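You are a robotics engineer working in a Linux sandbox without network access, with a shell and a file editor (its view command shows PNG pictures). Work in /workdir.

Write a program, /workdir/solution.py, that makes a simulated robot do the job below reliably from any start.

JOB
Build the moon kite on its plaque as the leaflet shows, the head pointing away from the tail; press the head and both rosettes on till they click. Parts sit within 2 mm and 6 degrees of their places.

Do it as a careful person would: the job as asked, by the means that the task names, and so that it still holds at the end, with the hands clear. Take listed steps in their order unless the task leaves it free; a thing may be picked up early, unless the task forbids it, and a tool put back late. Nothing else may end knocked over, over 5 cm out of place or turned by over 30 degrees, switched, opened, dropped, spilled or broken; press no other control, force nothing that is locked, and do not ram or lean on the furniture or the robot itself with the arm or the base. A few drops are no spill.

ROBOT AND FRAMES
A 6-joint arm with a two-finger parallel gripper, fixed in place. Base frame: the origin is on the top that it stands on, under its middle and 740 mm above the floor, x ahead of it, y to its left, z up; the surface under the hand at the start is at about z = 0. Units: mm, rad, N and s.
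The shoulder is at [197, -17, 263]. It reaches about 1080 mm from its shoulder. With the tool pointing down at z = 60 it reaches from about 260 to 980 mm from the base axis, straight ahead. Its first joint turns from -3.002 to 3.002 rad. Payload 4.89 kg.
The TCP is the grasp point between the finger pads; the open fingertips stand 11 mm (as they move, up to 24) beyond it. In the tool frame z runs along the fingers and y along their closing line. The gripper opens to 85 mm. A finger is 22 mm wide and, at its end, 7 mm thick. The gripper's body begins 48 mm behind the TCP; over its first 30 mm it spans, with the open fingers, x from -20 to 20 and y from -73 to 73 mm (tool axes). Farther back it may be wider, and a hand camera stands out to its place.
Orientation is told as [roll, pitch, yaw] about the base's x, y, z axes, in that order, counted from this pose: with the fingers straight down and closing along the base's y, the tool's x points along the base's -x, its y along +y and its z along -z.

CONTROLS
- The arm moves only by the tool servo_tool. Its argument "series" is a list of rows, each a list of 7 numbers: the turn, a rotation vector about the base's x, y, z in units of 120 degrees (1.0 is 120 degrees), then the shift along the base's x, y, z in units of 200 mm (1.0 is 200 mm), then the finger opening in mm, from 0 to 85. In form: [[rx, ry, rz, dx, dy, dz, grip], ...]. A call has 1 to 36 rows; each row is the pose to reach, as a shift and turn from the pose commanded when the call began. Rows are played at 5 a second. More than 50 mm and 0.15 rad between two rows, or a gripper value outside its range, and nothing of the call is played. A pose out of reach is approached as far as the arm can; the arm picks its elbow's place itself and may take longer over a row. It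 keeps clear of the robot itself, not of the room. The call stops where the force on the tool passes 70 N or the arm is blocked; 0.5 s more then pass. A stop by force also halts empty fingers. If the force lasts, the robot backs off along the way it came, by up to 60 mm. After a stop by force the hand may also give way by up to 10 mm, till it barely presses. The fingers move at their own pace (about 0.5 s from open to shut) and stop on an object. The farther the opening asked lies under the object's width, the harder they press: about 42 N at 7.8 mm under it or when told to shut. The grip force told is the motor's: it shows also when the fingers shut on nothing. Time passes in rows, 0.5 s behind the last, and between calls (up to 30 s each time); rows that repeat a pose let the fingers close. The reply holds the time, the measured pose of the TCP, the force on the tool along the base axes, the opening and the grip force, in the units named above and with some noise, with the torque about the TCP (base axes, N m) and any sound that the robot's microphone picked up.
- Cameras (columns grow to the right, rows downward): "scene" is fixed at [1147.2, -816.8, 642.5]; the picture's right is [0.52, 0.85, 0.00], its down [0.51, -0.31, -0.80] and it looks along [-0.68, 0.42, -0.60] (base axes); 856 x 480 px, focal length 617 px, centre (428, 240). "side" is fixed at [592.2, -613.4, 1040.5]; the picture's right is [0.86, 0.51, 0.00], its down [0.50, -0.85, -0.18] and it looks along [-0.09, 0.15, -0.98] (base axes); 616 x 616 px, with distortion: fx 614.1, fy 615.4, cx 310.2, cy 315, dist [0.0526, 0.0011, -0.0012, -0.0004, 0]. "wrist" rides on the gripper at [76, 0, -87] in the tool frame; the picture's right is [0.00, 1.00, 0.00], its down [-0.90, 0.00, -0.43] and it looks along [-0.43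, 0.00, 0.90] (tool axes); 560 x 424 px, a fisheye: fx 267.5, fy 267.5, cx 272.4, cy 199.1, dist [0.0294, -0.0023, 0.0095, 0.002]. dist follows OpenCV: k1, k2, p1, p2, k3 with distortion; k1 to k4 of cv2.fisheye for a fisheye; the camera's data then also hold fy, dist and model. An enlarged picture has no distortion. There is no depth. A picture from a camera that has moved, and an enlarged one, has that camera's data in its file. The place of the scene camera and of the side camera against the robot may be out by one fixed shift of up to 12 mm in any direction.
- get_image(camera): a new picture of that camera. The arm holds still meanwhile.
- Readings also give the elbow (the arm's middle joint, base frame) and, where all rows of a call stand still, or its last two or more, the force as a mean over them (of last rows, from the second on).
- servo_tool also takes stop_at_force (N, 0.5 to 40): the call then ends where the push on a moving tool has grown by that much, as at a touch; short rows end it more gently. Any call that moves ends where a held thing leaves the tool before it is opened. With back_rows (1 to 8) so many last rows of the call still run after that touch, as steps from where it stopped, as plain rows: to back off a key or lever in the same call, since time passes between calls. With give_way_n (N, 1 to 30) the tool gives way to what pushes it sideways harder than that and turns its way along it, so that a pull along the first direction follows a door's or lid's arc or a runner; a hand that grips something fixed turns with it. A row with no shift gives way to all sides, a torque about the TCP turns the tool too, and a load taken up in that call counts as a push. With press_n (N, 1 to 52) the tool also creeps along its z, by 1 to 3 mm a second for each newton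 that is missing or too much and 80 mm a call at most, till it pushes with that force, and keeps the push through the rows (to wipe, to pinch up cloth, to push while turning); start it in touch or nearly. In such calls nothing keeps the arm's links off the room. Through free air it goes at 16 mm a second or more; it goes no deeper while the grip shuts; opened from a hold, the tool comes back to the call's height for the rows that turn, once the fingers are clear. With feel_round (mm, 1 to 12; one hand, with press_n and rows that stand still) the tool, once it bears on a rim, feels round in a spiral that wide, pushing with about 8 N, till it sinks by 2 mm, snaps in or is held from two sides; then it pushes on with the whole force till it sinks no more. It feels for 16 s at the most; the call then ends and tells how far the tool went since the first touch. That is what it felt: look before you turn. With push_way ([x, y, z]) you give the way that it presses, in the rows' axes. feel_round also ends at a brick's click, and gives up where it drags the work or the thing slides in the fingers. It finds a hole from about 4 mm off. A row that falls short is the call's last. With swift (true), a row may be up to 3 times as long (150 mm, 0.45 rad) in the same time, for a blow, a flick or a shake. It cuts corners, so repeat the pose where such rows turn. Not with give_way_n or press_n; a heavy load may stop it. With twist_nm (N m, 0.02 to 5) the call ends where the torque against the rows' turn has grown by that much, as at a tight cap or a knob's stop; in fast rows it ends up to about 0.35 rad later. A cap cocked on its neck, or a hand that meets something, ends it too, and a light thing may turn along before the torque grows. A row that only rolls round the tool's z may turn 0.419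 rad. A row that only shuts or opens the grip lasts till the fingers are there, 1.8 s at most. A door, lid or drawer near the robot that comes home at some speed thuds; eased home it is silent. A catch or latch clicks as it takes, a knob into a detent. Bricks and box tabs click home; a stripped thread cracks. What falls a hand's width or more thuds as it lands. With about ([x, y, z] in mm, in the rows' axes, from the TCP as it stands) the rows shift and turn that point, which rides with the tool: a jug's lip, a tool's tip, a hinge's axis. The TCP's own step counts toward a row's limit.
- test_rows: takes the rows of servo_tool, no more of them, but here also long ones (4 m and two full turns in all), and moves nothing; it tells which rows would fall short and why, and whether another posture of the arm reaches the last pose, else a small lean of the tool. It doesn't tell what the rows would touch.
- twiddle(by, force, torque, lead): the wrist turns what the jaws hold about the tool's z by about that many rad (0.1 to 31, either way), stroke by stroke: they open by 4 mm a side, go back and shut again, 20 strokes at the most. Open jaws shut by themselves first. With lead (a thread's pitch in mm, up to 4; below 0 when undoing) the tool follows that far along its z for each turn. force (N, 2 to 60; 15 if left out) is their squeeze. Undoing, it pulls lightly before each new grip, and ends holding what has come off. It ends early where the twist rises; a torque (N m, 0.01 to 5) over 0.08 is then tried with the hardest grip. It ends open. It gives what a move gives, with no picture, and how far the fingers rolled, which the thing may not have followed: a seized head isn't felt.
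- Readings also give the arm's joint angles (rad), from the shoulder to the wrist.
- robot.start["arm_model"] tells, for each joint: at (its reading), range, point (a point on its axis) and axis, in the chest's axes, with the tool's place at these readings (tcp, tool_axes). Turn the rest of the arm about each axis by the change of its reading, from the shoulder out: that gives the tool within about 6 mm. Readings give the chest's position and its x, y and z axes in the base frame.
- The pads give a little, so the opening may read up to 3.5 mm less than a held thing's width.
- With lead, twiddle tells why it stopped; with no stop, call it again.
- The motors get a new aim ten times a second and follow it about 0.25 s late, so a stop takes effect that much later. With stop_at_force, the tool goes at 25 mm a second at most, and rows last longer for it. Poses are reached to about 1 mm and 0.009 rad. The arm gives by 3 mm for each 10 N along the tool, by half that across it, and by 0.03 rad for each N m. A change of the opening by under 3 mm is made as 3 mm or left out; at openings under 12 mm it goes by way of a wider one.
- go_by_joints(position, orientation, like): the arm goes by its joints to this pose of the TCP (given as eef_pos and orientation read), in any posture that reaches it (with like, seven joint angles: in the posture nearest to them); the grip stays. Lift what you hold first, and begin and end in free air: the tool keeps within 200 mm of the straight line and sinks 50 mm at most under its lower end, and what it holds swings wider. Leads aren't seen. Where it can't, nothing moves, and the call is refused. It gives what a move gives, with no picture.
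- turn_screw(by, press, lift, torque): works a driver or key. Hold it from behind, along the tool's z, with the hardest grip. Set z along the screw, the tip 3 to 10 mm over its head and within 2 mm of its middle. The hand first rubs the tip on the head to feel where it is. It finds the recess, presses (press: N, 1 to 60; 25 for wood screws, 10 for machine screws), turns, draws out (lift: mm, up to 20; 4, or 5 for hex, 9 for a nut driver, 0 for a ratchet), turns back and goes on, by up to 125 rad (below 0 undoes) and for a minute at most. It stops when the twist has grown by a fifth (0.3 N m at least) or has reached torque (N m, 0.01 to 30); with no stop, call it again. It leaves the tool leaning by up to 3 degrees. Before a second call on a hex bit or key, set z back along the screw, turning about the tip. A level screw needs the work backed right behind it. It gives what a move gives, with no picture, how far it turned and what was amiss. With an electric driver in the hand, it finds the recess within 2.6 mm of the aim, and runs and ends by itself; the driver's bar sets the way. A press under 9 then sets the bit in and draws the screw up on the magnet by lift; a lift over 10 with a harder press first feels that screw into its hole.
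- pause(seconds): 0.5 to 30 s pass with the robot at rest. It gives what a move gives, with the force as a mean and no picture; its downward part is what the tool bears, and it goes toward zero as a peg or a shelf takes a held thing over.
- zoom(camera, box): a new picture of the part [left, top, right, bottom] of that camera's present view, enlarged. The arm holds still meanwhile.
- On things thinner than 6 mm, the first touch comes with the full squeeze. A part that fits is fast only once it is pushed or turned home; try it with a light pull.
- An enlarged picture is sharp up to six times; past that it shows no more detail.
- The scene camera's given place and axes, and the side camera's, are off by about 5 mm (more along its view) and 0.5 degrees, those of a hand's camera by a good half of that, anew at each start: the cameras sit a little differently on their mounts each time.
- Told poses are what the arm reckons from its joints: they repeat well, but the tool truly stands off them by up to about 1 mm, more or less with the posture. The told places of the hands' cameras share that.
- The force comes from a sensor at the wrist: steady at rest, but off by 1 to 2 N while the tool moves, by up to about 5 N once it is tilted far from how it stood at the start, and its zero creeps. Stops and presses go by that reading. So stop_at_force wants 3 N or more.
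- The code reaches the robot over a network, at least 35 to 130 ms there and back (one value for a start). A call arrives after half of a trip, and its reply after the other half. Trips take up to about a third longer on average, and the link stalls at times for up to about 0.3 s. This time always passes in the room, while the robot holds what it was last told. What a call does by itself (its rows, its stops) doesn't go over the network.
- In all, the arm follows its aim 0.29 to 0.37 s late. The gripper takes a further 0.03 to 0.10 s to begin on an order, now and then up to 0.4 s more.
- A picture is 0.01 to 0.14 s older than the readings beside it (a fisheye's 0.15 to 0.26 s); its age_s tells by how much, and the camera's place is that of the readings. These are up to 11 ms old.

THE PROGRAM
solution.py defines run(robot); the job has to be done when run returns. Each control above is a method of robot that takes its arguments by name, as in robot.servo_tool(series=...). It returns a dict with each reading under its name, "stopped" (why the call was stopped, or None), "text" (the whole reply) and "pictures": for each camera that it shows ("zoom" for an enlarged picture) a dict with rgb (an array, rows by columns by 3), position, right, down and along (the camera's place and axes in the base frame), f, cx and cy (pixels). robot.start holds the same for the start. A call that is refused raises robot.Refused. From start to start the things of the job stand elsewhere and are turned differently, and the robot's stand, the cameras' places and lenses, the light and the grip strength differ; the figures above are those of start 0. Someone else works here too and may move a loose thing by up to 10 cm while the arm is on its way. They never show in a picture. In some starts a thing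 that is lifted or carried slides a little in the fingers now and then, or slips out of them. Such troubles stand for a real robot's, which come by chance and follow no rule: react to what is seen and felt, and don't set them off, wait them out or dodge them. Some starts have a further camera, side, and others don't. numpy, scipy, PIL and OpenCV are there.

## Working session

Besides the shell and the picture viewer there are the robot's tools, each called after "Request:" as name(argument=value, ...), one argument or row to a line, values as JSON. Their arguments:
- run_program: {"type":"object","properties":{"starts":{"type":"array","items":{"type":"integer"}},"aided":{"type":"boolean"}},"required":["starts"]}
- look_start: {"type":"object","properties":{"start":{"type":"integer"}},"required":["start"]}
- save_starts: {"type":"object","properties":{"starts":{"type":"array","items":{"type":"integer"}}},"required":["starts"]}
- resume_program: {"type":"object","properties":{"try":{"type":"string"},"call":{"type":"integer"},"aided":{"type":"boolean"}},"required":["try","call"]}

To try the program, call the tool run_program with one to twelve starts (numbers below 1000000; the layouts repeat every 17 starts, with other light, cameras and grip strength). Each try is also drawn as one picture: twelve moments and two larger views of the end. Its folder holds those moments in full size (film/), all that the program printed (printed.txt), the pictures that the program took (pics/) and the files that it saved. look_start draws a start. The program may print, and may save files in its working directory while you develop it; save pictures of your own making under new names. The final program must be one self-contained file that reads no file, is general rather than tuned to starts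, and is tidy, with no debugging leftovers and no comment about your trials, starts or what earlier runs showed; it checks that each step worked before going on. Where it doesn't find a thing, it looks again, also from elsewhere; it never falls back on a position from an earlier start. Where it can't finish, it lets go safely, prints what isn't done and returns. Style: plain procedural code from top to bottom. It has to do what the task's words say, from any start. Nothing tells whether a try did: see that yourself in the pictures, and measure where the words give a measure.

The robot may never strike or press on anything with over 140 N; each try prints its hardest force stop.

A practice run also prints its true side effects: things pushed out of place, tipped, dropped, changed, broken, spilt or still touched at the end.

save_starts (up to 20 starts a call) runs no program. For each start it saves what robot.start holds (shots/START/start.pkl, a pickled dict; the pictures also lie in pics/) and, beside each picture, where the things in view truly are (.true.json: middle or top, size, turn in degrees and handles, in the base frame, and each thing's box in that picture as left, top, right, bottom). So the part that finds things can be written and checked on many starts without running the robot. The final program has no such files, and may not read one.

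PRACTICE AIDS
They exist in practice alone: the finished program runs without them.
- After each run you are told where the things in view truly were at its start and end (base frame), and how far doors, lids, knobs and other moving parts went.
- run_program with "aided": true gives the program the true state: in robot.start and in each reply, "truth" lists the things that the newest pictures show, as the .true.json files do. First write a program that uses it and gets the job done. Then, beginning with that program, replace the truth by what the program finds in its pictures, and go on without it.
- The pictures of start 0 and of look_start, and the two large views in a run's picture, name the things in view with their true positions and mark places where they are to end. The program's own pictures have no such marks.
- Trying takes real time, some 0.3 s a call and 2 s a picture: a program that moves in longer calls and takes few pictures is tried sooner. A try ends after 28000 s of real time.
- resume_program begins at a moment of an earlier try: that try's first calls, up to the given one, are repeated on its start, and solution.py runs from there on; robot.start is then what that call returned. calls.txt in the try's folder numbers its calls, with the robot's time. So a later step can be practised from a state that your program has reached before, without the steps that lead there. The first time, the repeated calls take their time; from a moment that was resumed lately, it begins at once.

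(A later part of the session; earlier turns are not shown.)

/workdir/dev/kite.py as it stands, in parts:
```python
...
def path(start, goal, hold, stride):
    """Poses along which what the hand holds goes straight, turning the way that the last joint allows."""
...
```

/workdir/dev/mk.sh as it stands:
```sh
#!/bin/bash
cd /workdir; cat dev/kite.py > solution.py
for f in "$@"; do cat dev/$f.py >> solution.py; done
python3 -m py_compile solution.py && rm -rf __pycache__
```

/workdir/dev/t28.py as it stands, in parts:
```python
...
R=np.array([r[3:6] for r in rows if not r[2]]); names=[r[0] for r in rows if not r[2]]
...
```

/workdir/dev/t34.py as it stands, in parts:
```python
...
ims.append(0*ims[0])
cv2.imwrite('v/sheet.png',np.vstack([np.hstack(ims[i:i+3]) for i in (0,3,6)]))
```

Request:
run_program(
  starts=[300,301,302,303,304,305,306,307,308,309,310,311],
)

```text
start 300: the program ran to its end; ended at 262 s after 188 calls; force stops 0; side effects: none; picture: runs/028_start300/film.png
truly, at the start (base frame, mm): kite plaque middle [549.0, -331.0, 26.0], turned -2.0 degrees; crescent tail middle [277.0, -302.0, 21.0], turned 2.0 degrees; kite wing middle [267.0, -407.0, 21.0], turned 1.0 degrees; humming bow middle [790.0, -437.0, 21.0], turned 2.0 degrees; waist piece middle [790.0, -367.0, 21.0], turned 92.0 degrees; rosette middle [751.0, -297.0, 7.0], turned -8.0 degrees; rosette middle [702.0, -526.0, 7.0], turned -176.0 degrees; kite head middle [919.0, -400.0, 7.0], turned 110.0 degrees; leaflet middle [476.0, -42.0, 133.0], turned 7.0 degrees
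truly, at the end (base frame, mm): kite plaque middle [549.0, -331.0, 26.0], turned -2.0 degrees; crescent tail middle [547.0, -390.0, 33.0], turned -2.0 degrees; kite wing middle [550.0, -308.0, 33.0], turned -2.0 degrees; humming bow middle [552.0, -257.0, 33.0], turned -2.0 degrees; waist piece middle [548.0, -363.0, 39.0], turned 178.0 degrees; rosette middle [547.0, -411.0, 49.0], turned -8.0 degrees; rosette middle [550.0, -313.0, 49.0], turned -175.0 degrees; kite head middle [552.0, -239.0, 43.0], turned -2.0 degrees; leaflet middle [476.0, -42.0, 133.0], turned 7.0 degrees
All parts are on the kite.

start 301: the program ran to its end; ended at 301 s after 219 calls; force stops 0; side effects: none; picture: runs/028_start301/film.png
truly, at the start (base frame, mm): kite plaque middle [496.0, -322.0, 26.0], turned -84.0 degrees; crescent tail middle [236.0, -288.0, 21.0], turned -3.0 degrees; kite wing middle [230.0, -416.0, 21.0], turned -2.0 degrees; humming bow middle [740.0, -437.0, 21.0], turned 2.0 degrees; waist piece middle [740.0, -367.0, 21.0], turned 92.0 degrees; rosette middle [885.0, -251.0, 7.0], turned 178.0 degrees; rosette middle [803.0, -512.0, 7.0], turned 160.0 degrees; kite head middle [743.0, -499.0, 7.0], turned -95.0 degrees
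truly, at the end (base frame, mm): kite plaque middle [496.0, -323.0, 26.0], turned -84.0 degrees; crescent tail middle [438.0, -329.0, 33.0], turned -84.0 degrees; kite wing middle [520.0, -320.0, 33.0], turned -84.0 degrees; humming bow middle [570.0, -315.0, 33.0], turned -84.0 degrees; waist piece middle [465.0, -326.0, 39.0], turned 96.0 degrees; rosette middle [513.0, -321.0, 49.0], turned -179.0 degrees; rosette middle [416.0, -331.0, 49.0], turned 161.0 degrees; kite head middle [588.0, -313.0, 43.0], turned -84.0 degrees; leaflet middle [502.0, -32.0, 133.0], turned -4.0 degrees
All parts are on the kite.

start 302: the program ran to its end; ended at 270 s after 182 calls; force stops 0; side effects: none; picture: runs/028_start302/film.png
truly, at the start (base frame, mm): kite plaque middle [526.0, -325.0, 26.0], turned 0.0 degrees; crescent tail middle [280.0, -299.0, 21.0], turned 4.0 degrees; kite wing middle [280.0, -416.0, 21.0], turned -2.0 degrees; humming bow middle [790.0, -437.0, 21.0], turned 2.0 degrees; waist piece middle [790.0, -367.0, 21.0], turned 92.0 degrees; rosette middle [500.0, -535.0, 7.0], turned 109.0 degrees; rosette middle [859.0, -310.0, 7.0], turned -32.0 degrees; kite head middle [716.0, -527.0, 7.0], turned 166.0 degrees
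truly, at the end (base frame, mm): kite plaque middle [526.0, -325.0, 26.0], turned 0.0 degrees; crescent tail middle [527.0, -383.0, 33.0], turned 0.0 degrees; kite wing middle [526.0, -301.0, 33.0], turned 0.0 degrees; humming bow middle [526.0, -250.0, 33.0], turned 0.0 degrees; waist piece middle [526.0, -356.0, 39.0], turned -180.0 degrees; rosette middle [526.0, -307.0, 49.0], turned 109.0 degrees; rosette middle [526.0, -405.0, 49.0], turned -33.0 degrees; kite head middle [525.0, -232.0, 43.0], turned 0.0 degrees; leaflet middle [500.0, -24.0, 133.0], turned 0.0 degrees
All parts are on the kite.

start 303: the program ran to its end; ended at 247 s after 182 calls; force stops 0; side effects: none; picture: runs/028_start303/film.png
truly, at the start (base frame, mm): kite plaque middle [539.0, -337.0, 26.0], turned -2.0 degrees; crescent tail middle [281.0, -312.0, 21.0], turned 7.0 degrees; kite wing middle [280.0, -416.0, 21.0], turned -2.0 degrees; humming bow middle [790.0, -437.0, 21.0], turned 2.0 degrees; waist piece middle [791.0, -360.0, 21.0], turned 92.0 degrees; rosette middle [736.0, -308.0, 7.0], turned 87.0 degrees; rosette middle [727.0, -225.0, 7.0], turned -167.0 degrees; kite head middle [777.0, -235.0, 7.0], turned -10.0 degrees; leaflet middle [494.0, -62.0, 133.0], turned -7.0 degrees
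truly, at the end (base frame, mm): kite plaque middle [539.0, -337.0, 26.0], turned -2.0 degrees; crescent tail middle [538.0, -396.0, 33.0], turned -2.0 degrees; kite wing middle [540.0, -313.0, 33.0], turned -2.0 degrees; humming bow middle [542.0, -262.0, 33.0], turned -2.0 degrees; waist piece middle [539.0, -368.0, 39.0], turned 178.0 degrees; rosette middle [537.0, -417.0, 49.0], turned 86.0 degrees; rosette middle [540.0, -319.0, 49.0], turned -168.0 degrees; kite head middle [543.0, -244.0, 43.0], turned -2.0 degrees; leaflet middle [494.0, -62.0, 133.0], turned -7.0 degrees
All parts are on the kite.

start 304: the program ran to its end; ended at 250 s after 187 calls; force stops 0; side effects: none; picture: runs/028_start304/film.png
truly, at the start (base frame, mm): kite plaque middle [543.0, -308.0, 26.0], turned 4.0 degrees; crescent tail middle [287.0, -296.0, 21.0], turned 1.0 degrees; kite wing middle [280.0, -416.0, 21.0], turned -2.0 degrees; humming bow middle [790.0, -437.0, 21.0], turned 2.0 degrees; waist piece middle [790.0, -367.0, 21.0], turned 92.0 degrees; rosette middle [870.0, -275.0, 7.0], turned -14.0 degrees; rosette middle [752.0, -275.0, 7.0], turned -144.0 degrees; kite head middle [655.0, -539.0, 7.0], turned 112.0 degrees
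truly, at the end (base frame, mm): kite plaque middle [543.0, -308.0, 26.0], turned 4.0 degrees; crescent tail middle [547.0, -366.0, 33.0], turned 4.0 degrees; kite wing middle [542.0, -284.0, 33.0], turned 4.0 degrees; humming bow middle [538.0, -233.0, 33.0], turned 4.0 degrees; waist piece middle [546.0, -339.0, 39.0], turned 4.0 degrees; rosette middle [542.0, -290.0, 49.0], turned -14.0 degrees; rosette middle [549.0, -387.0, 49.0], turned -143.0 degrees; kite head middle [537.0, -215.0, 43.0], turned 4.0 degrees; leaflet middle [496.0, -18.0, 133.0], turned 0.0 degrees
All parts are on the kite.

start 305: the program ran to its end; ended at 251 s after 182 calls; force stops 0; side effects: none; picture: runs/028_start305/film.png
truly, at the start (base frame, mm): kite plaque middle [546.0, -218.0, 26.0], turned 7.0 degrees; crescent tail middle [279.0, -211.0, 21.0], turned 3.0 degrees; kite wing middle [280.0, -316.0, 21.0], turned -2.0 degrees; humming bow middle [790.0, -337.0, 21.0], turned 2.0 degrees; waist piece middle [790.0, -267.0, 21.0], turned 92.0 degrees; rosette middle [735.0, -207.0, 7.0], turned -88.0 degrees; rosette middle [676.0, -481.0, 7.0], turned 9.0 degrees; kite head middle [672.0, -414.0, 7.0], turned 67.0 degrees; leaflet middle [556.0, 37.0, 133.0], turned -2.0 degrees
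truly, at the end (base frame, mm): kite plaque middle [546.0, -218.0, 26.0], turned 7.0 degrees; crescent tail middle [552.0, -276.0, 33.0], turned 7.0 degrees; kite wing middle [543.0, -194.0, 33.0], turned 7.0 degrees; humming bow middle [537.0, -143.0, 33.0], turned 7.0 degrees; waist piece middle [549.0, -249.0, 39.0], turned 7.0 degrees; rosette middle [555.0, -297.0, 49.0], turned -86.0 degrees; rosette middle [544.0, -200.0, 49.0], turned 9.0 degrees; kite head middle [535.0, -126.0, 43.0], turned 7.0 degrees; leaflet middle [556.0, 37.0, 133.0], turned -2.0 degrees
All parts are on the kite.

start 306: the program ran to its end; ended at 259 s after 197 calls; force stops 0; side effects: none; picture: runs/028_start306/film.png
truly, at the start (base frame, mm): kite plaque middle [543.0, -360.0, 26.0], turned 6.0 degrees; crescent tail middle [272.0, -309.0, 21.0], turned 3.0 degrees; kite wing middle [280.0, -416.0, 21.0], turned -2.0 degrees; humming bow middle [790.0, -437.0, 21.0], turned 2.0 degrees; waist piece middle [790.0, -367.0, 21.0], turned 92.0 degrees; rosette middle [712.0, -383.0, 7.0], turned 16.0 degrees; rosette middle [648.0, -530.0, 7.0], turned 32.0 degrees; kite head middle [810.0, -262.0, 7.0], turned 44.0 degrees; leaflet middle [567.0, -49.0, 133.0], turned -5.0 degrees
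truly, at the end (base frame, mm): kite plaque middle [543.0, -360.0, 26.0], turned 6.0 degrees; crescent tail middle [549.0, -418.0, 33.0], turned 6.0 degrees; kite wing middle [541.0, -336.0, 33.0], turned 6.0 degrees; humming bow middle [536.0, -286.0, 33.0], turned 6.0 degrees; waist piece middle [546.0, -391.0, 39.0], turned 6.0 degrees; rosette middle [551.0, -440.0, 49.0], turned 17.0 degrees; rosette middle [541.0, -343.0, 49.0], turned 32.0 degrees; kite head middle [534.0, -268.0, 43.0], turned 6.0 degrees; leaflet middle [567.0, -49.0, 133.0], turned -5.0 degrees
All parts are on the kite.

start 307: the program ran to its end; ended at 247 s after 186 calls; force stops 0; side effects: none; picture: runs/028_start307/film.png
truly, at the start (base frame, mm): kite plaque middle [559.0, -214.0, 26.0], turned -3.0 degrees; crescent tail middle [279.0, -205.0, 21.0], turned 0.0 degrees; kite wing middle [303.0, -312.0, 21.0], turned 3.0 degrees; humming bow middle [790.0, -337.0, 21.0], turned 2.0 degrees; waist piece middle [790.0, -267.0, 21.0], turned 92.0 degrees; rosette middle [807.0, -475.0, 7.0], turned 143.0 degrees; rosette middle [937.0, -208.0, 7.0], turned -126.0 degrees; kite head middle [692.0, -405.0, 7.0], turned -76.0 degrees; leaflet middle [598.0, 66.0, 133.0], turned -3.0 degrees
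truly, at the end (base frame, mm): kite plaque middle [559.0, -214.0, 26.0], turned -3.0 degrees; crescent tail middle [556.0, -273.0, 33.0], turned -3.0 degrees; kite wing middle [560.0, -190.0, 33.0], turned -3.0 degrees; humming bow middle [563.0, -140.0, 33.0], turned -3.0 degrees; waist piece middle [558.0, -246.0, 39.0], turned 177.0 degrees; rosette middle [560.0, -196.0, 49.0], turned 143.0 degrees; rosette middle [554.0, -294.0, 49.0], turned -126.0 degrees; kite head middle [564.0, -122.0, 43.0], turned -3.0 degrees; leaflet middle [598.0, 66.0, 133.0], turned -3.0 degrees
All parts are on the kite.

start 308: the program ran to its end; ended at 247 s after 181 calls; force stops 0; side effects: none; picture: runs/028_start308/film.png
truly, at the start (base frame, mm): kite plaque middle [530.0, -364.0, 26.0], turned -2.0 degrees; crescent tail middle [278.0, -314.0, 21.0], turned -2.0 degrees; kite wing middle [280.0, -416.0, 21.0], turned -2.0 degrees; humming bow middle [790.0, -437.0, 21.0], turned 2.0 degrees; waist piece middle [790.0, -367.0, 21.0], turned 92.0 degrees; rosette middle [877.0, -287.0, 7.0], turned -134.0 degrees; rosette middle [772.0, -286.0, 7.0], turned 78.0 degrees; kite head middle [788.0, -496.0, 7.0], turned -125.0 degrees
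truly, at the end (base frame, mm): kite plaque middle [530.0, -364.0, 26.0], turned -3.0 degrees; crescent tail middle [527.0, -422.0, 33.0], turned -3.0 degrees; kite wing middle [531.0, -340.0, 33.0], turned -2.0 degrees; humming bow middle [533.0, -289.0, 33.0], turned -3.0 degrees; waist piece middle [529.0, -395.0, 39.0], turned 177.0 degrees; rosette middle [530.0, -346.0, 49.0], turned -134.0 degrees; rosette middle [526.0, -444.0, 49.0], turned 78.0 degrees; kite head middle [534.0, -271.0, 43.0], turned -2.0 degrees; leaflet middle [608.0, -53.0, 133.0], turned -1.0 degrees
All parts are on the kite.

start 309: the program ran to its end; ended at 317 s after 199 calls; force stops 0; side effects: none; picture: runs/028_start309/film.png
truly, at the start (base frame, mm): kite plaque middle [560.0, -323.0, 26.0], turned -179.0 degrees; crescent tail middle [280.0, -258.0, 21.0], turned 8.0 degrees; kite wing middle [280.0, -366.0, 21.0], turned -2.0 degrees; humming bow middle [790.0, -387.0, 21.0], turned 2.0 degrees; waist piece middle [790.0, -305.0, 21.0], turned 92.0 degrees; rosette middle [776.0, -493.0, 7.0], turned -88.0 degrees; rosette middle [748.0, -118.0, 7.0], turned -67.0 degrees; kite head middle [927.0, -371.0, 7.0], turned 131.0 degrees; leaflet middle [463.0, -73.0, 133.0], turned 1.0 degrees
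truly, at the end (base frame, mm): kite plaque middle [560.0, -323.0, 26.0], turned -179.0 degrees; crescent tail middle [560.0, -265.0, 33.0], turned -179.0 degrees; kite wing middle [560.0, -348.0, 33.0], turned -179.0 degrees; humming bow middle [561.0, -399.0, 33.0], turned -180.0 degrees; waist piece middle [560.0, -293.0, 39.0], turned -180.0 degrees; rosette middle [559.0, -243.0, 49.0], turned -87.0 degrees; rosette middle [560.0, -341.0, 49.0], turned -68.0 degrees; kite head middle [561.0, -416.0, 43.0], turned -179.0 degrees; leaflet middle [463.0, -73.0, 133.0], turned 1.0 degrees
All parts are on the kite.

start 310: the program ran to its end; ended at 258 s after 183 calls; force stops 0; side effects: none; picture: runs/028_start310/film.png
truly, at the start (base frame, mm): kite plaque middle [483.0, -335.0, 26.0], turned -1.0 degrees; crescent tail middle [228.0, -288.0, 21.0], turned 2.0 degrees; kite wing middle [230.0, -416.0, 21.0], turned -2.0 degrees; humming bow middle [740.0, -437.0, 21.0], turned 2.0 degrees; waist piece middle [740.0, -367.0, 21.0], turned 92.0 degrees; rosette middle [650.0, -366.0, 7.0], turned 7.0 degrees; rosette middle [700.0, -521.0, 7.0], turned 9.0 degrees; kite head middle [587.0, -530.0, 7.0], turned 11.0 degrees
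truly, at the end (base frame, mm): kite plaque middle [483.0, -335.0, 26.0], turned -1.0 degrees; crescent tail middle [482.0, -393.0, 33.0], turned -1.0 degrees; kite wing middle [483.0, -311.0, 33.0], turned -1.0 degrees; humming bow middle [484.0, -260.0, 33.0], turned -1.0 degrees; waist piece middle [482.0, -366.0, 39.0], turned 179.0 degrees; rosette middle [481.0, -415.0, 49.0], turned 7.0 degrees; rosette middle [483.0, -317.0, 49.0], turned 6.0 degrees; kite head middle [484.0, -242.0, 43.0], turned -1.0 degrees; leaflet middle [564.0, -64.0, 133.0], turned -6.0 degrees
All parts are on the kite.

start 311: the program ran to its end; ended at 360 s after 250 calls; force stops 0; side effects: none; picture: runs/028_start311/film.png
truly, at the start (base frame, mm): kite plaque middle [501.0, -319.0, 26.0], turned -175.0 degrees; crescent tail middle [224.0, -238.0, 21.0], turned 6.0 degrees; kite wing middle [230.0, -366.0, 21.0], turned -2.0 degrees; humming bow middle [740.0, -387.0, 21.0], turned 2.0 degrees; waist piece middle [740.0, -317.0, 21.0], turned 92.0 degrees; rosette middle [664.0, -230.0, 7.0], turned 44.0 degrees; rosette middle [668.0, -315.0, 7.0], turned 157.0 degrees; kite head middle [808.0, -112.0, 7.0], turned 4.0 degrees; leaflet middle [514.0, 18.0, 133.0], turned -3.0 degrees
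truly, at the end (base frame, mm): kite plaque middle [501.0, -319.0, 26.0], turned -175.0 degrees; crescent tail middle [495.0, -261.0, 33.0], turned -175.0 degrees; kite wing middle [503.0, -343.0, 33.0], turned -175.0 degrees; humming bow middle [508.0, -394.0, 33.0], turned -174.0 degrees; waist piece middle [498.0, -288.0, 39.0], turned 5.0 degrees; rosette middle [503.0, -337.0, 49.0], turned 45.0 degrees; rosette middle [493.0, -239.0, 49.0], turned 158.0 degrees; kite head middle [510.0, -411.0, 43.0], turned -173.0 degrees; leaflet middle [514.0, 18.0, 133.0], turned -3.0 degrees
All parts are on the kite.
```

```bash
cd /workdir; cat > dev/check.py <<'EOF'
import sys,numpy as np
# start: plaque, tail, wing, bow, waist, rosette, rosette, head as x y z turn
NOM=[('tail',-58.4,33),('wing',24.2,33),('bow',74.9,33),('waist',-31,39),('ros',None,49),('ros',None,49),('head',92.7,43)]
for l in sys.stdin:
    s,*v=l.split(); v=np.array(v,float).reshape(-1,4); p=v[0]; a=np.radians(p[3]); R=np.array([[np.cos(a),np.sin(a)],[-np.sin(a),np.cos(a)]])
    off=[];tn=[];dz=[]
    for (n,y,z),t in zip(NOM,v[1:]):
        q=R@(t[:2]-p[:2]); y=y if y is not None else (18 if q[1]>0 else -80)
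        off.append(np.hypot(q[0],q[1]-y)); dz.append(abs(t[2]-z)); m=180 if n=='waist' else 360
        if n!='ros': tn.append(abs((t[3]-p[3]+m/2)%m-m/2))
    print(s,'worst offset %.1f mm (%s), height %.0f, turn %.0f deg'%(max(off),NOM[int(np.argmax(off))][0],max(dz),max(tn)))
EOF
python3 dev/check.py <<'EOF'
300 549 -331 26 -2 547 -390 33 -2 550 -308 33 -2 552 -257 33 -2 548 -363 39 178 547 -411 49 0 550 -313 49 0 552 -239 43 -2
301 496 -323 26 -84 438 -329 33 -84 520 -320 33 -84 570 -315 33 -84 465 -326 39 96 513 -321 49 0 416 -331 49 0 588 -313 43 -84
302 526 -325 26 0 527 -383 33 0 526 -301 33 0 526 -250 33 0 526 -356 39 -180 526 -307 49 0 526 -405 49 0 525 -232 43 0
303 539 -337 26 -2 538 -396 33 -2 540 -313 33 -2 542 -262 33 -2 539 -368 39 178 537 -417 49 0 540 -319 49 0 543 -244 43 -2
304 543 -308 26 4 547 -366 33 4 542 -284 33 4 538 -233 33 4 546 -339 39 4 542 -290 49 0 549 -387 49 0 537 -215 43 4
305 546 -218 26 7 552 -276 33 7 543 -194 33 7 537 -143 33 7 549 -249 39 7 555 -297 49 0 544 -200 49 0 535 -126 43 7
306 543 -360 26 6 549 -418 33 6 541 -336 33 6 536 -286 33 6 546 -391 39 6 551 -440 49 0 541 -343 49 0 534 -268 43 6
307 559 -214 26 -3 556 -273 33 -3 560 -190 33 -3 563 -140 33 -3 558 -246 39 177 560 -196 49 0 554 -294 49 0 564 -122 43 -3
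308 530 -364 26 -3 527 -422 33 -3 531 -340 33 -2 533 -289 33 -3 529 -395 39 177 530 -346 49 0 526 -444 49 0 534 -271 43 -2
309 560 -323 26 -179 560 -265 33 -179 560 -348 33 -179 561 -399 33 -180 560 -293 39 -180 559 -243 49 0 560 -341 49 0 561 -416 43 -179
310 483 -335 26 -1 482 -393 33 -1 483 -311 33 -1 484 -260 33 -1 482 -366 39 179 481 -415 49 0 483 -317 49 0 484 -242 43 -1
311 501 -319 26 -175 495 -261 33 -175 503 -343 33 -175 508 -394 33 -174 498 -288 39 5 503 -337 49 0 493 -239 49 0 510 -411 43 -173
EOF
for s in 300 301 306 309 311; do echo $s $(grep -c zoom runs/028_start$s/calls.txt) $(grep -c get_image runs/028_start$s/calls.txt); done; grep -c zoom runs/028_*/calls.txt | tr '\n' ' '
```

```text
300 worst offset 1.2 mm (wing), height 0, turn 0 deg
301 worst offset 0.9 mm (ros), height 0, turn 0 deg
302 worst offset 1.1 mm (tail), height 0, turn 0 deg
303 worst offset 1.2 mm (tail), height 0, turn 0 deg
304 worst offset 0.9 mm (ros), height 0, turn 0 deg
305 worst offset 1.1 mm (tail), height 0, turn 0 deg
306 worst offset 1.0 mm (bow), height 0, turn 0 deg
307 worst offset 1.2 mm (waist), height 0, turn 0 deg
308 worst offset 1.0 mm (head), height 0, turn 1 deg
309 worst offset 1.2 mm (bow), height 0, turn 1 deg
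310 worst offset 0.7 mm (head), height 0, turn 0 deg
311 worst offset 1.1 mm (ros), height 0, turn 2 deg
300 40 22
301 45 22
306 40 22
309 38 21
311 51 29
runs/028_start300/calls.txt:40 runs/028_start301/calls.txt:45 runs/028_start302/calls.txt:38 runs/028_start303/calls.txt:38 runs/028_start304/calls.txt:40 runs/028_start305/calls.txt:38 runs/028_start306/calls.txt:40 runs/028_start307/calls.txt:39 runs/028_start308/calls.txt:38 runs/028_start309/calls.txt:38 runs/028_start310/calls.txt:39 runs/028_start311/calls.txt:51 
```

View /workdir/runs/028_start311/film.png

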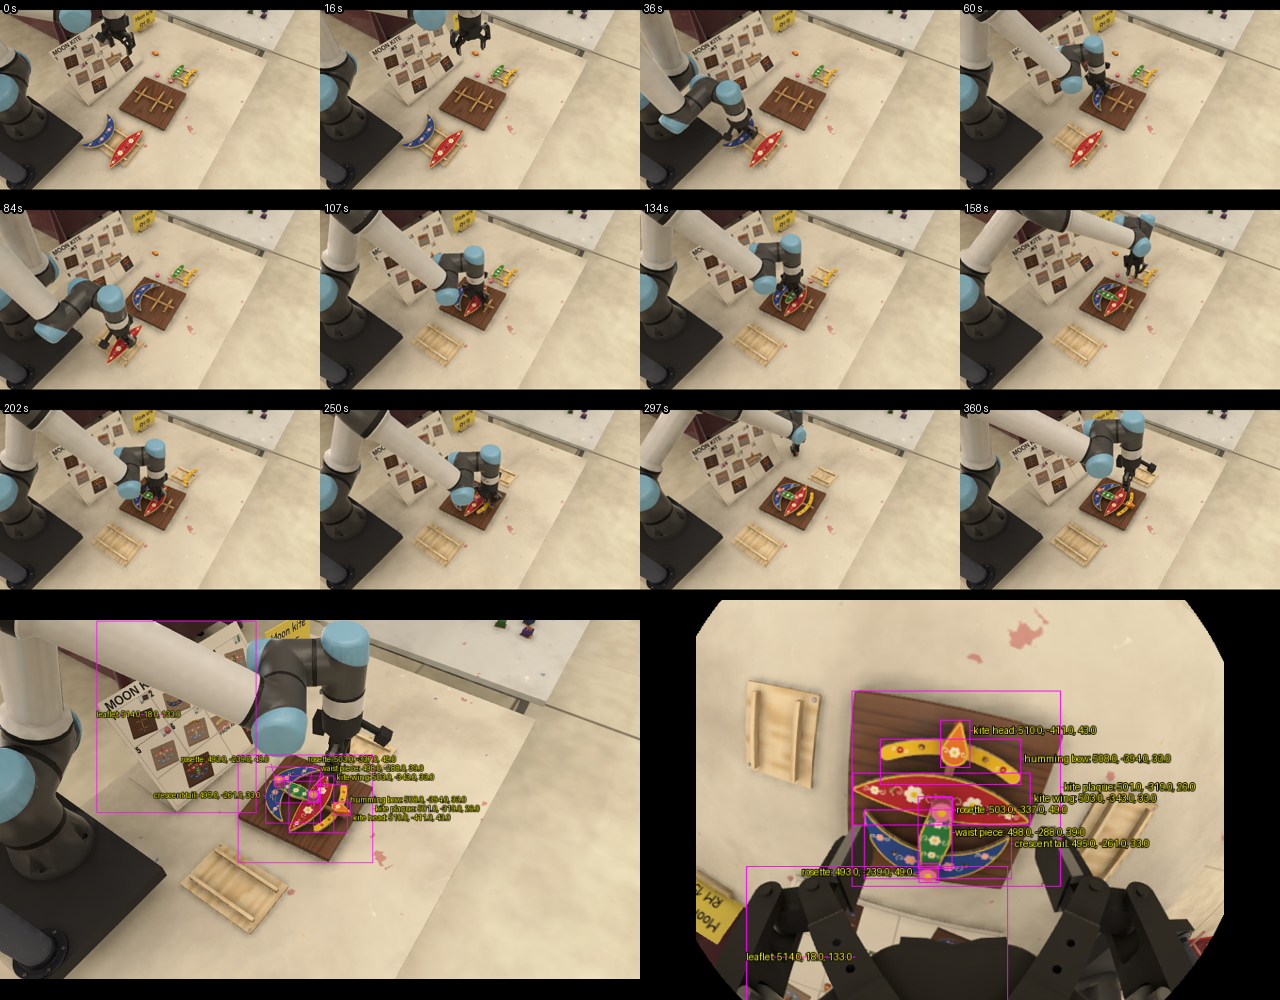

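View /workdir/runs/028_start301/film.png

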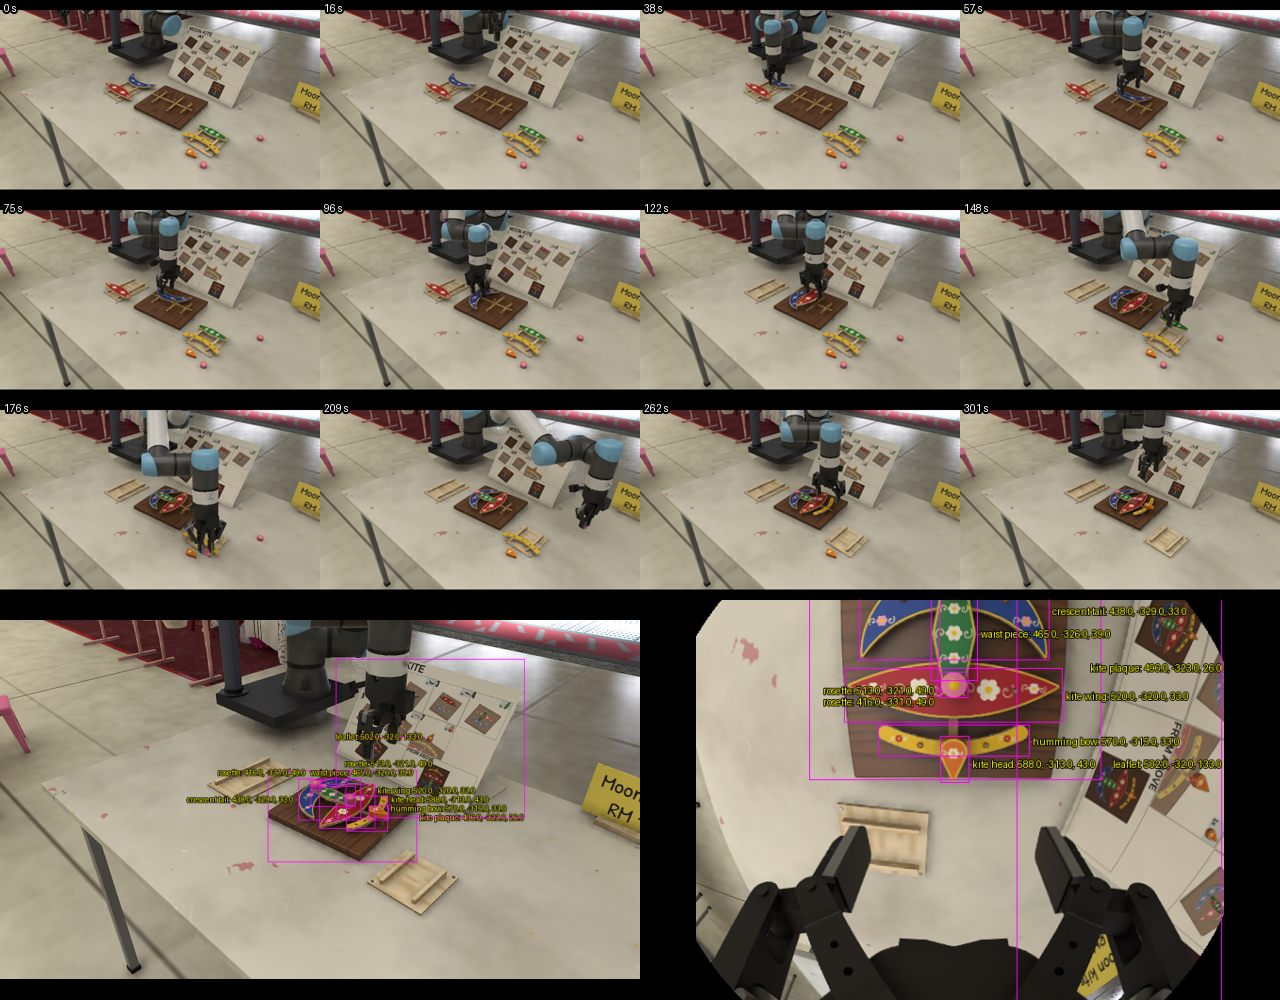

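```bash
cd /workdir; cat > dev/zall.py <<'EOF'
import sys,glob,os,cv2,numpy as np
rows=[]
for a in sys.argv[1:]:
    d,_,rng=a.partition(':'); d=glob.glob('runs/*'+d)[-1]
    ps=sorted(glob.glob(d+'/pics/*zoom.png'),key=lambda p:int(os.path.basename(p).split('_')[0]))
    lo,hi=(int(x) for x in rng.split('-')) if rng else (3,99)
    ims=[]
    for i,p in list(enumerate(ps))[lo:hi]:
        im=cv2.imread(p); s=min(104/im.shape[1],78/im.shape[0]); im=cv2.resize(im,None,fx=s,fy=s,interpolation=cv2.INTER_AREA)
        t=np.zeros((80,106,3),np.uint8); t[:im.shape[0],:im.shape[1]]=im; cv2.putText(t,'%s/%d'%(d[-3:],i),(1,10),0,.33,(255,255,0),1); ims.append(t)
    ims+=[0*ims[0]]*(-len(ims)%15)
    rows+=[np.hstack(ims[i:i+15]) for i in range(0,len(ims),15)]+[np.full((6,1590,3),255,np.uint8)]
cv2.imwrite('v/sheet.png',np.vstack(rows))
EOF
python3 dev/zall.py start300 start301 start304 start306 start311
```

```text
(no output)
```

View /workdir/v/sheet.png

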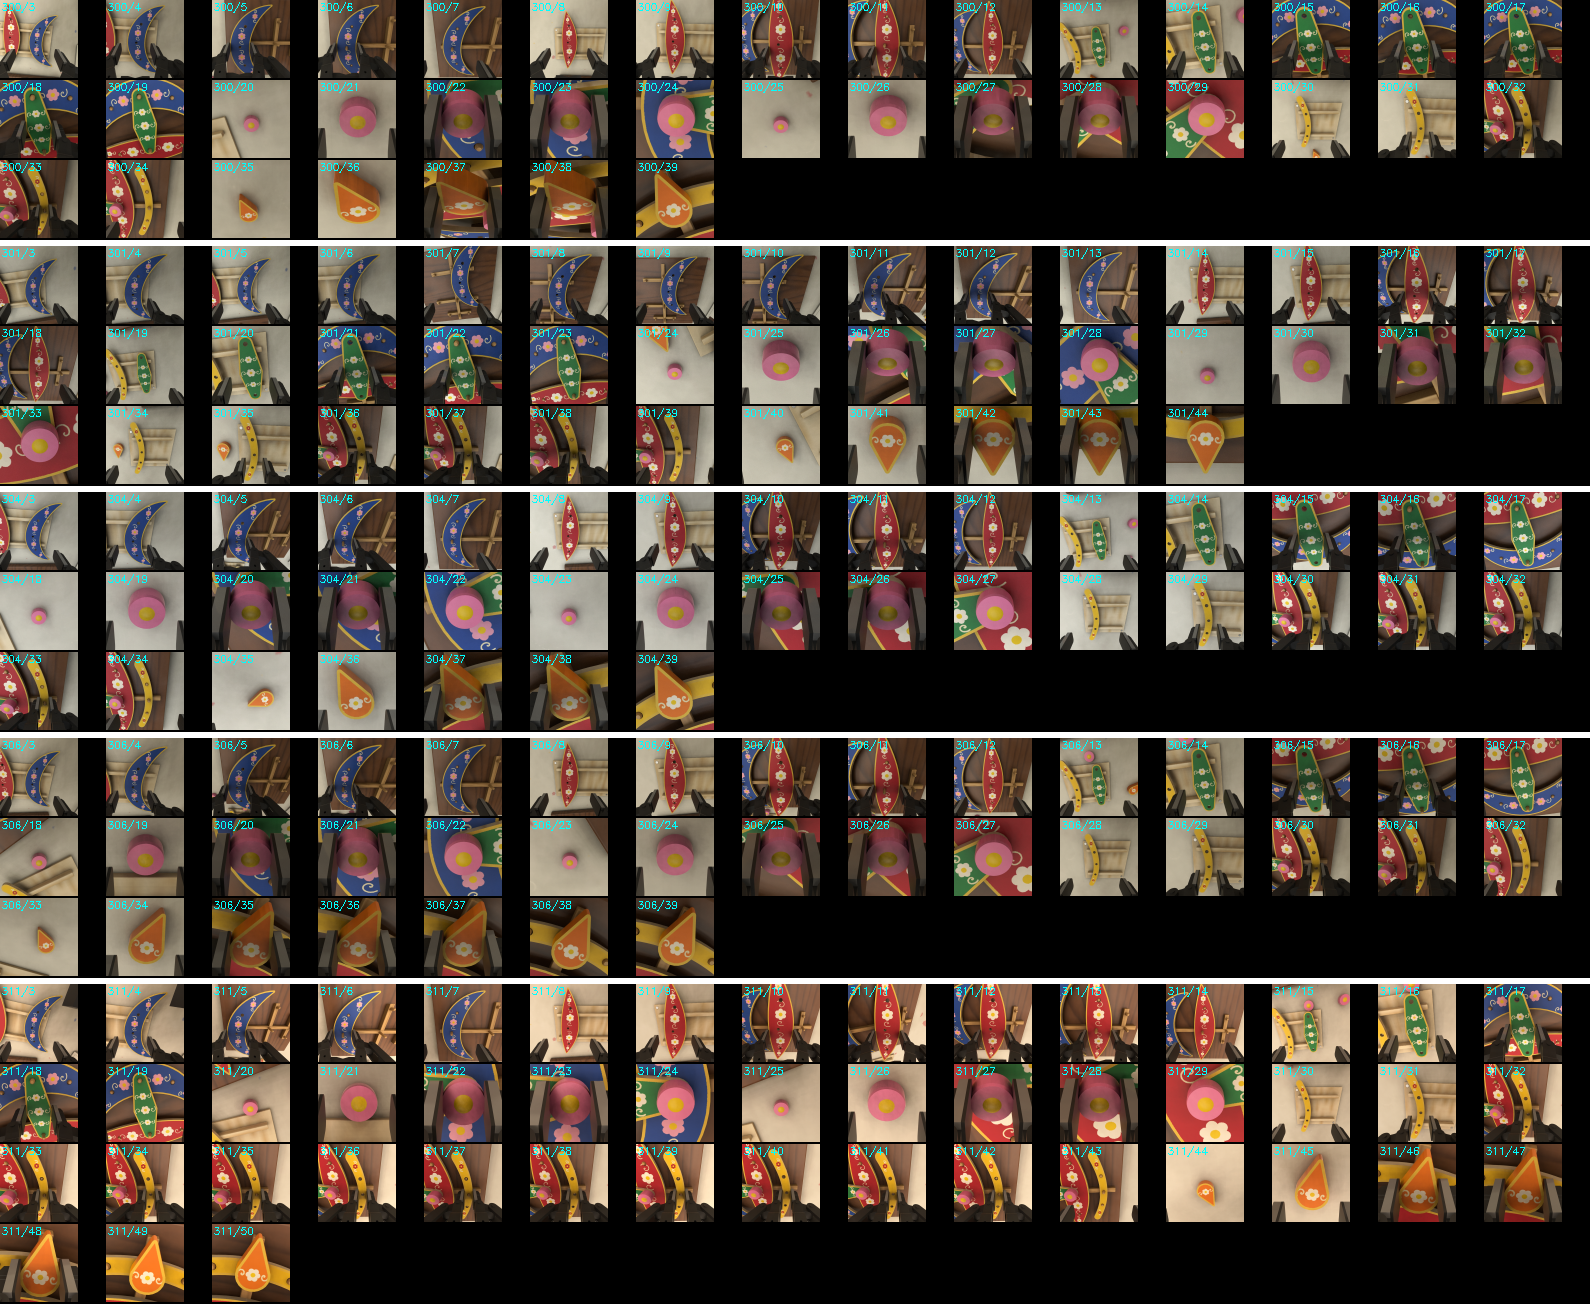

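```bash
cd /workdir; dev/mk.sh debug
```

```text
(no output)
```

Request:
run_program(
  starts=[311,304,300],
)

```text
start 311: the program ran to its end; ended at 320 s after 214 calls; force stops 0; side effects: none; picture: runs/029_start311/film.png
truly, at the start (base frame, mm): kite plaque middle [501.0, -319.0, 26.0], turned -175.0 degrees; crescent tail middle [224.0, -238.0, 21.0], turned 6.0 degrees; kite wing middle [230.0, -366.0, 21.0], turned -2.0 degrees; humming bow middle [740.0, -387.0, 21.0], turned 2.0 degrees; waist piece middle [740.0, -317.0, 21.0], turned 92.0 degrees; rosette middle [664.0, -230.0, 7.0], turned 44.0 degrees; rosette middle [668.0, -315.0, 7.0], turned 157.0 degrees; kite head middle [808.0, -112.0, 7.0], turned 4.0 degrees; leaflet middle [514.0, 18.0, 133.0], turned -3.0 degrees
truly, at the end (base frame, mm): kite plaque middle [501.0, -319.0, 26.0], turned -175.0 degrees; crescent tail middle [495.0, -260.0, 33.0], turned -175.0 degrees; kite wing middle [503.0, -343.0, 33.0], turned -175.0 degrees; humming bow middle [508.0, -393.0, 33.0], turned -174.0 degrees; waist piece middle [498.0, -288.0, 39.0], turned 5.0 degrees; rosette middle [503.0, -337.0, 49.0], turned 45.0 degrees; rosette middle [493.0, -239.0, 49.0], turned 157.0 degrees; kite head middle [510.0, -411.0, 43.0], turned -175.0 degrees; leaflet middle [514.0, 18.0, 133.0], turned -3.0 degrees
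All parts are on the kite.
n: fetch 7, put_on False 0, descents 8, survey 1, press_home 1, snaps 3, stops 2, leant 0, lost 0 {' snap'}

start 304: the program ran to its end; ended at 250 s after 183 calls; force stops 0; side effects: none; picture: runs/029_start304/film.png
truly, at the start (base frame, mm): kite plaque middle [543.0, -308.0, 26.0], turned 4.0 degrees; crescent tail middle [287.0, -296.0, 21.0], turned 1.0 degrees; kite wing middle [280.0, -416.0, 21.0], turned -2.0 degrees; humming bow middle [790.0, -437.0, 21.0], turned 2.0 degrees; waist piece middle [790.0, -367.0, 21.0], turned 92.0 degrees; rosette middle [870.0, -275.0, 7.0], turned -14.0 degrees; rosette middle [752.0, -275.0, 7.0], turned -144.0 degrees; kite head middle [655.0, -539.0, 7.0], turned 112.0 degrees
truly, at the end (base frame, mm): kite plaque middle [543.0, -308.0, 26.0], turned 4.0 degrees; crescent tail middle [547.0, -367.0, 33.0], turned 4.0 degrees; kite wing middle [541.0, -284.0, 33.0], turned 4.0 degrees; humming bow middle [538.0, -233.0, 33.0], turned 4.0 degrees; waist piece middle [545.0, -339.0, 39.0], turned 4.0 degrees; rosette middle [542.0, -290.0, 49.0], turned -14.0 degrees; rosette middle [548.0, -388.0, 49.0], turned -143.0 degrees; kite head middle [537.0, -215.0, 43.0], turned 4.0 degrees; leaflet middle [496.0, -18.0, 133.0], turned 0.0 degrees
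All parts are on the kite.
n: fetch 7, put_on False 0, descents 7, survey 1, press_home 0, snaps 3, stops 2, leant 0, lost 0 {' snap'}

start 300: the program ran to its end; ended at 259 s after 183 calls; force stops 0; side effects: none; picture: runs/029_start300/film.png
truly, at the start (base frame, mm): kite plaque middle [549.0, -331.0, 26.0], turned -2.0 degrees; crescent tail middle [277.0, -302.0, 21.0], turned 2.0 degrees; kite wing middle [267.0, -407.0, 21.0], turned 1.0 degrees; humming bow middle [790.0, -437.0, 21.0], turned 2.0 degrees; waist piece middle [790.0, -367.0, 21.0], turned 92.0 degrees; rosette middle [751.0, -297.0, 7.0], turned -8.0 degrees; rosette middle [702.0, -526.0, 7.0], turned -176.0 degrees; kite head middle [919.0, -400.0, 7.0], turned 110.0 degrees; leaflet middle [476.0, -42.0, 133.0], turned 7.0 degrees
truly, at the end (base frame, mm): kite plaque middle [549.0, -331.0, 26.0], turned -2.0 degrees; crescent tail middle [548.0, -390.0, 33.0], turned -2.0 degrees; kite wing middle [550.0, -308.0, 33.0], turned -2.0 degrees; humming bow middle [552.0, -257.0, 33.0], turned -2.0 degrees; waist piece middle [549.0, -363.0, 39.0], turned 178.0 degrees; rosette middle [547.0, -411.0, 49.0], turned -8.0 degrees; rosette middle [550.0, -313.0, 49.0], turned -176.0 degrees; kite head middle [552.0, -239.0, 43.0], turned -2.0 degrees; leaflet middle [476.0, -42.0, 133.0], turned 7.0 degrees
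All parts are on the kite.
n: fetch 7, put_on False 0, descents 7, survey 1, press_home 0, snaps 3, stops 1, leant 0, lost 0 {' snap'}
```

```bash
cd /workdir; grep "^mount" runs/029_start311/log.txt; awk '/^> put_on bow/,/^< inspect/' runs/029_start311/log.txt | cut -c1-170 | grep -v "^> "; awk '/^> put_on wing/,/^< put_on/' runs/029_start311/log.txt | cut -c1-170 | grep  "off_seat \[\|stop_at"; sed -n 135,200p runs/028_start311/calls.txt | awk '{printf "%s:%s:%s ",$1,$2,substr($4,1,1)}'
```

```text
mount error [ 0.69 -0.88 -0.66 -0.19 -0.38 -0.11] plaque (500.48 -319.14 0.00 | 0.00 0.00 -174.45)
< off_seat [-232.75   -2.83   32.32    0.      0.      3.08] cpu 0.0
  c146 servo_tool 11  t220 [501.0, -318.7, 85.6] [-0.003, 0.0, 0.03] F [-0.2, -0.4, -0.2]  g 16.4 44.7 
  c147 servo_tool 20  t225 [500.3, -318.6, 85.5] [-0.005, 0.0, -2.279] F [-0.3, 0.1, 0.0]  g 16.4 44.9 
  c148 servo_tool 7  t227 [500.2, -318.5, 85.7] [-0.007, 0.0, -3.051] F [-0.3, -0.1, 0.3]  g 16.4 44.6 
  c149 servo_tool 5  t228 [508.2, -402.0, 85.5] [-0.002, 0.003, -3.058] F [-0.7, 0.2, 0.0]  g 16.4 44.7 
  c150 servo_tool 5  t230 [508.4, -401.9, 73.2] [0.0, 0.003, -3.058] F [0.0, 0.1, 0.2]  g 16.4 44.7 
  c151 get_image {'camera': 'wrist'}
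  fit#39 plaque (500.85 -318.72 -0.08 | 0.03 -0.09 -174.61) share 0.26 d [-0.39 -0.01 -0.08  0.03 -0.09  0.03] f268
< track_plaque True cpu 0.2
  c152 zoom {'camera': 'wrist', 'box': [202, 57, 306, 346]}
  fit#40 bow (511.62 -402.00 54.96 | -0.68 -0.77 -174.19) share 0.68 d [-2.91  0.06 -0.39 -0.69 -1.06  0.7 ] f461
< see_in_hand True cpu 0.0
< off_seat [-2.77  0.   19.   -0.01 -0.01  0.01] cpu 0.0
< off_seat [-2.77  0.   19.   -0.01 -0.01  0.01] cpu 0.0
  c153 servo_tool 4  t232 [504.8, -401.8, 73.2] [0.01, 0.019, -3.066] F [0.1, -0.4, 0.1]  g 16.4 45.1 
  c154 get_image {'camera': 'wrist'}
  fit#41 plaque (500.75 -318.75 -0.05 | 0.07 -0.11 -174.59) share 0.26 d [ 0.1   0.02 -0.05  0.07 -0.11  0.02] f268
< track_plaque True cpu 0.2
  c155 zoom {'camera': 'wrist', 'box': [200, 50, 307, 345]}
  fit#42 bow (508.35 -402.11 55.00 | -0.32 0.15 -174.68) share 0.68 d [-0.01  0.01 -0.02 -0.28 -0.01  0.01] f449
< see_in_hand True cpu 0.0
< off_seat [ 0.45 -0.19 18.95 -0.    0.   -0.  ] cpu 0.0
< line_up True cpu 0.5
  c156 servo_tool 2  t234 [504.8, -401.8, 73.1] [0.01, 0.019, -3.066] F [0.0, -0.2, 0.1]  g 16.4 44.7 
  c157 servo_tool 11 {'stop_at_force': 8} t237 [504.4, -402.1, 56.0] [0.01, 0.021, -3.066] F [-4.8, -0.3, 5.0]  g 16.4 44.9 
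  c158 zoom {'camera': 'wrist', 'box': [200, 50, 307, 346]}
  fit#43 bow (509.32 -402.26 37.27 | 0.00 -1.33 -174.25) share 0.68 d [-1.35 -0.03 -0.54  0.32 -1.58  0.47] f447
< see_in_hand True cpu 0.0
< off_seat [-0.55  0.02  1.22  0.   -0.02  0.01] cpu 0.0
  c159 servo_tool 3  t239 [504.4, -402.1, 55.9] [0.012, 0.021, -3.068] F [-0.2, -0.2, 0.4]  g 28.4 0.1 
  c160 servo_tool 2  t240 [505.0, -401.5, 83.3] [0.012, 0.021, -3.067] F [-0.2, -0.1, -0.4]  g 28.4 0.1 
< put_on True cpu 0.6
  c161 servo_tool 1  t242 [505.0, -401.7, 92.1] [0.014, 0.014, -3.068] F [-0.4, -0.2, -0.3]  g 85.2 0.1 
  c162 servo_tool 4  t243 [509.1, -402.0, 110.8] [0.0, -0.003, -3.069] F [0.0, -0.1, -0.5]  g 85.2 0.1 
  c163 get_image {'camera': 'wrist'}
  fit#44 plaque (501.17 -318.43 -0.09 | -0.01 -0.04 -174.49) share 0.25 d [-0.45 -0.28 -0.09 -0.01 -0.04  0.1 ] f268
< track_plaque True cpu 0.2
  c164 zoom {'camera': 'wrist', 'box': [223, 60, 299, 290]}
  fit#45 bow (509.50 -402.05 36.28 | 0.08 0.09 -174.20) share 0.89 d [-0.23  0.02  0.38  0.08  0.13  0.29] f602
< inspect (509.50 -402.05 36.28 | 0.08 0.09 -174.20) cpu 0.3
< off_seat [274.91   9.03  32.59  -0.    -0.     3.02] cpu 0.0
< off_seat [-0.61  0.75 24.58 -0.01 -0.   -0.  ] cpu 0.0
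  c60 servo_tool 14 {'stop_at_force': 8} t101 [503.4, -342.7, 50.5] [0.014, 0.004, -3.045] F [-0.9, 0.3, 3.8]  g 56.0 40.6 
< off_seat [-0.07  0.51  1.13  0.   -0.   -0.  ] cpu 0.0
135:201.8:s 136:202.0:z 137:203.5:s 138:204.7:s 139:206.2:s 140:207.3:s 141:208.8:s 142:208.9:g 143:209.2:z 144:212.6:s 145:212.7:z 146:214.4:s 147:214.5:z 148:215.6:s 149:217.7:s 150:220.0:s 151:221.6:s 152:224.5:s 153:229.2:s 154:231.3:s 155:233.0:s 156:234.8:s 157:234.9:g 158:235.2:z 159:236.3:s 160:239.2:s 161:239.5:z 162:241.2:s 163:242.8:s 164:242.9:g 165:243.1:z 166:244.3:s 167:246.8:s 168:246.9:z 169:248.4:s 170:249.9:s 171:250.1:g 172:250.3:z 173:251.5:s 174:254.0:s 175:254.1:z 176:255.6:s 177:257.1:s 178:257.2:g 179:257.5:z 180:258.6:s 181:260.9:s 182:261.0:z 183:262.6:s 184:264.1:s 185:264.2:g 186:264.5:z 187:266.1:s 188:266.2:g 189:266.4:z 190:267.6:s 191:270.2:s 192:270.3:z 193:271.9:s 194:273.0:s 195:273.9:s 196:275.4:s 197:275.6:g 198:275.8:z 199:281.7:s 200:286.2:s 
```

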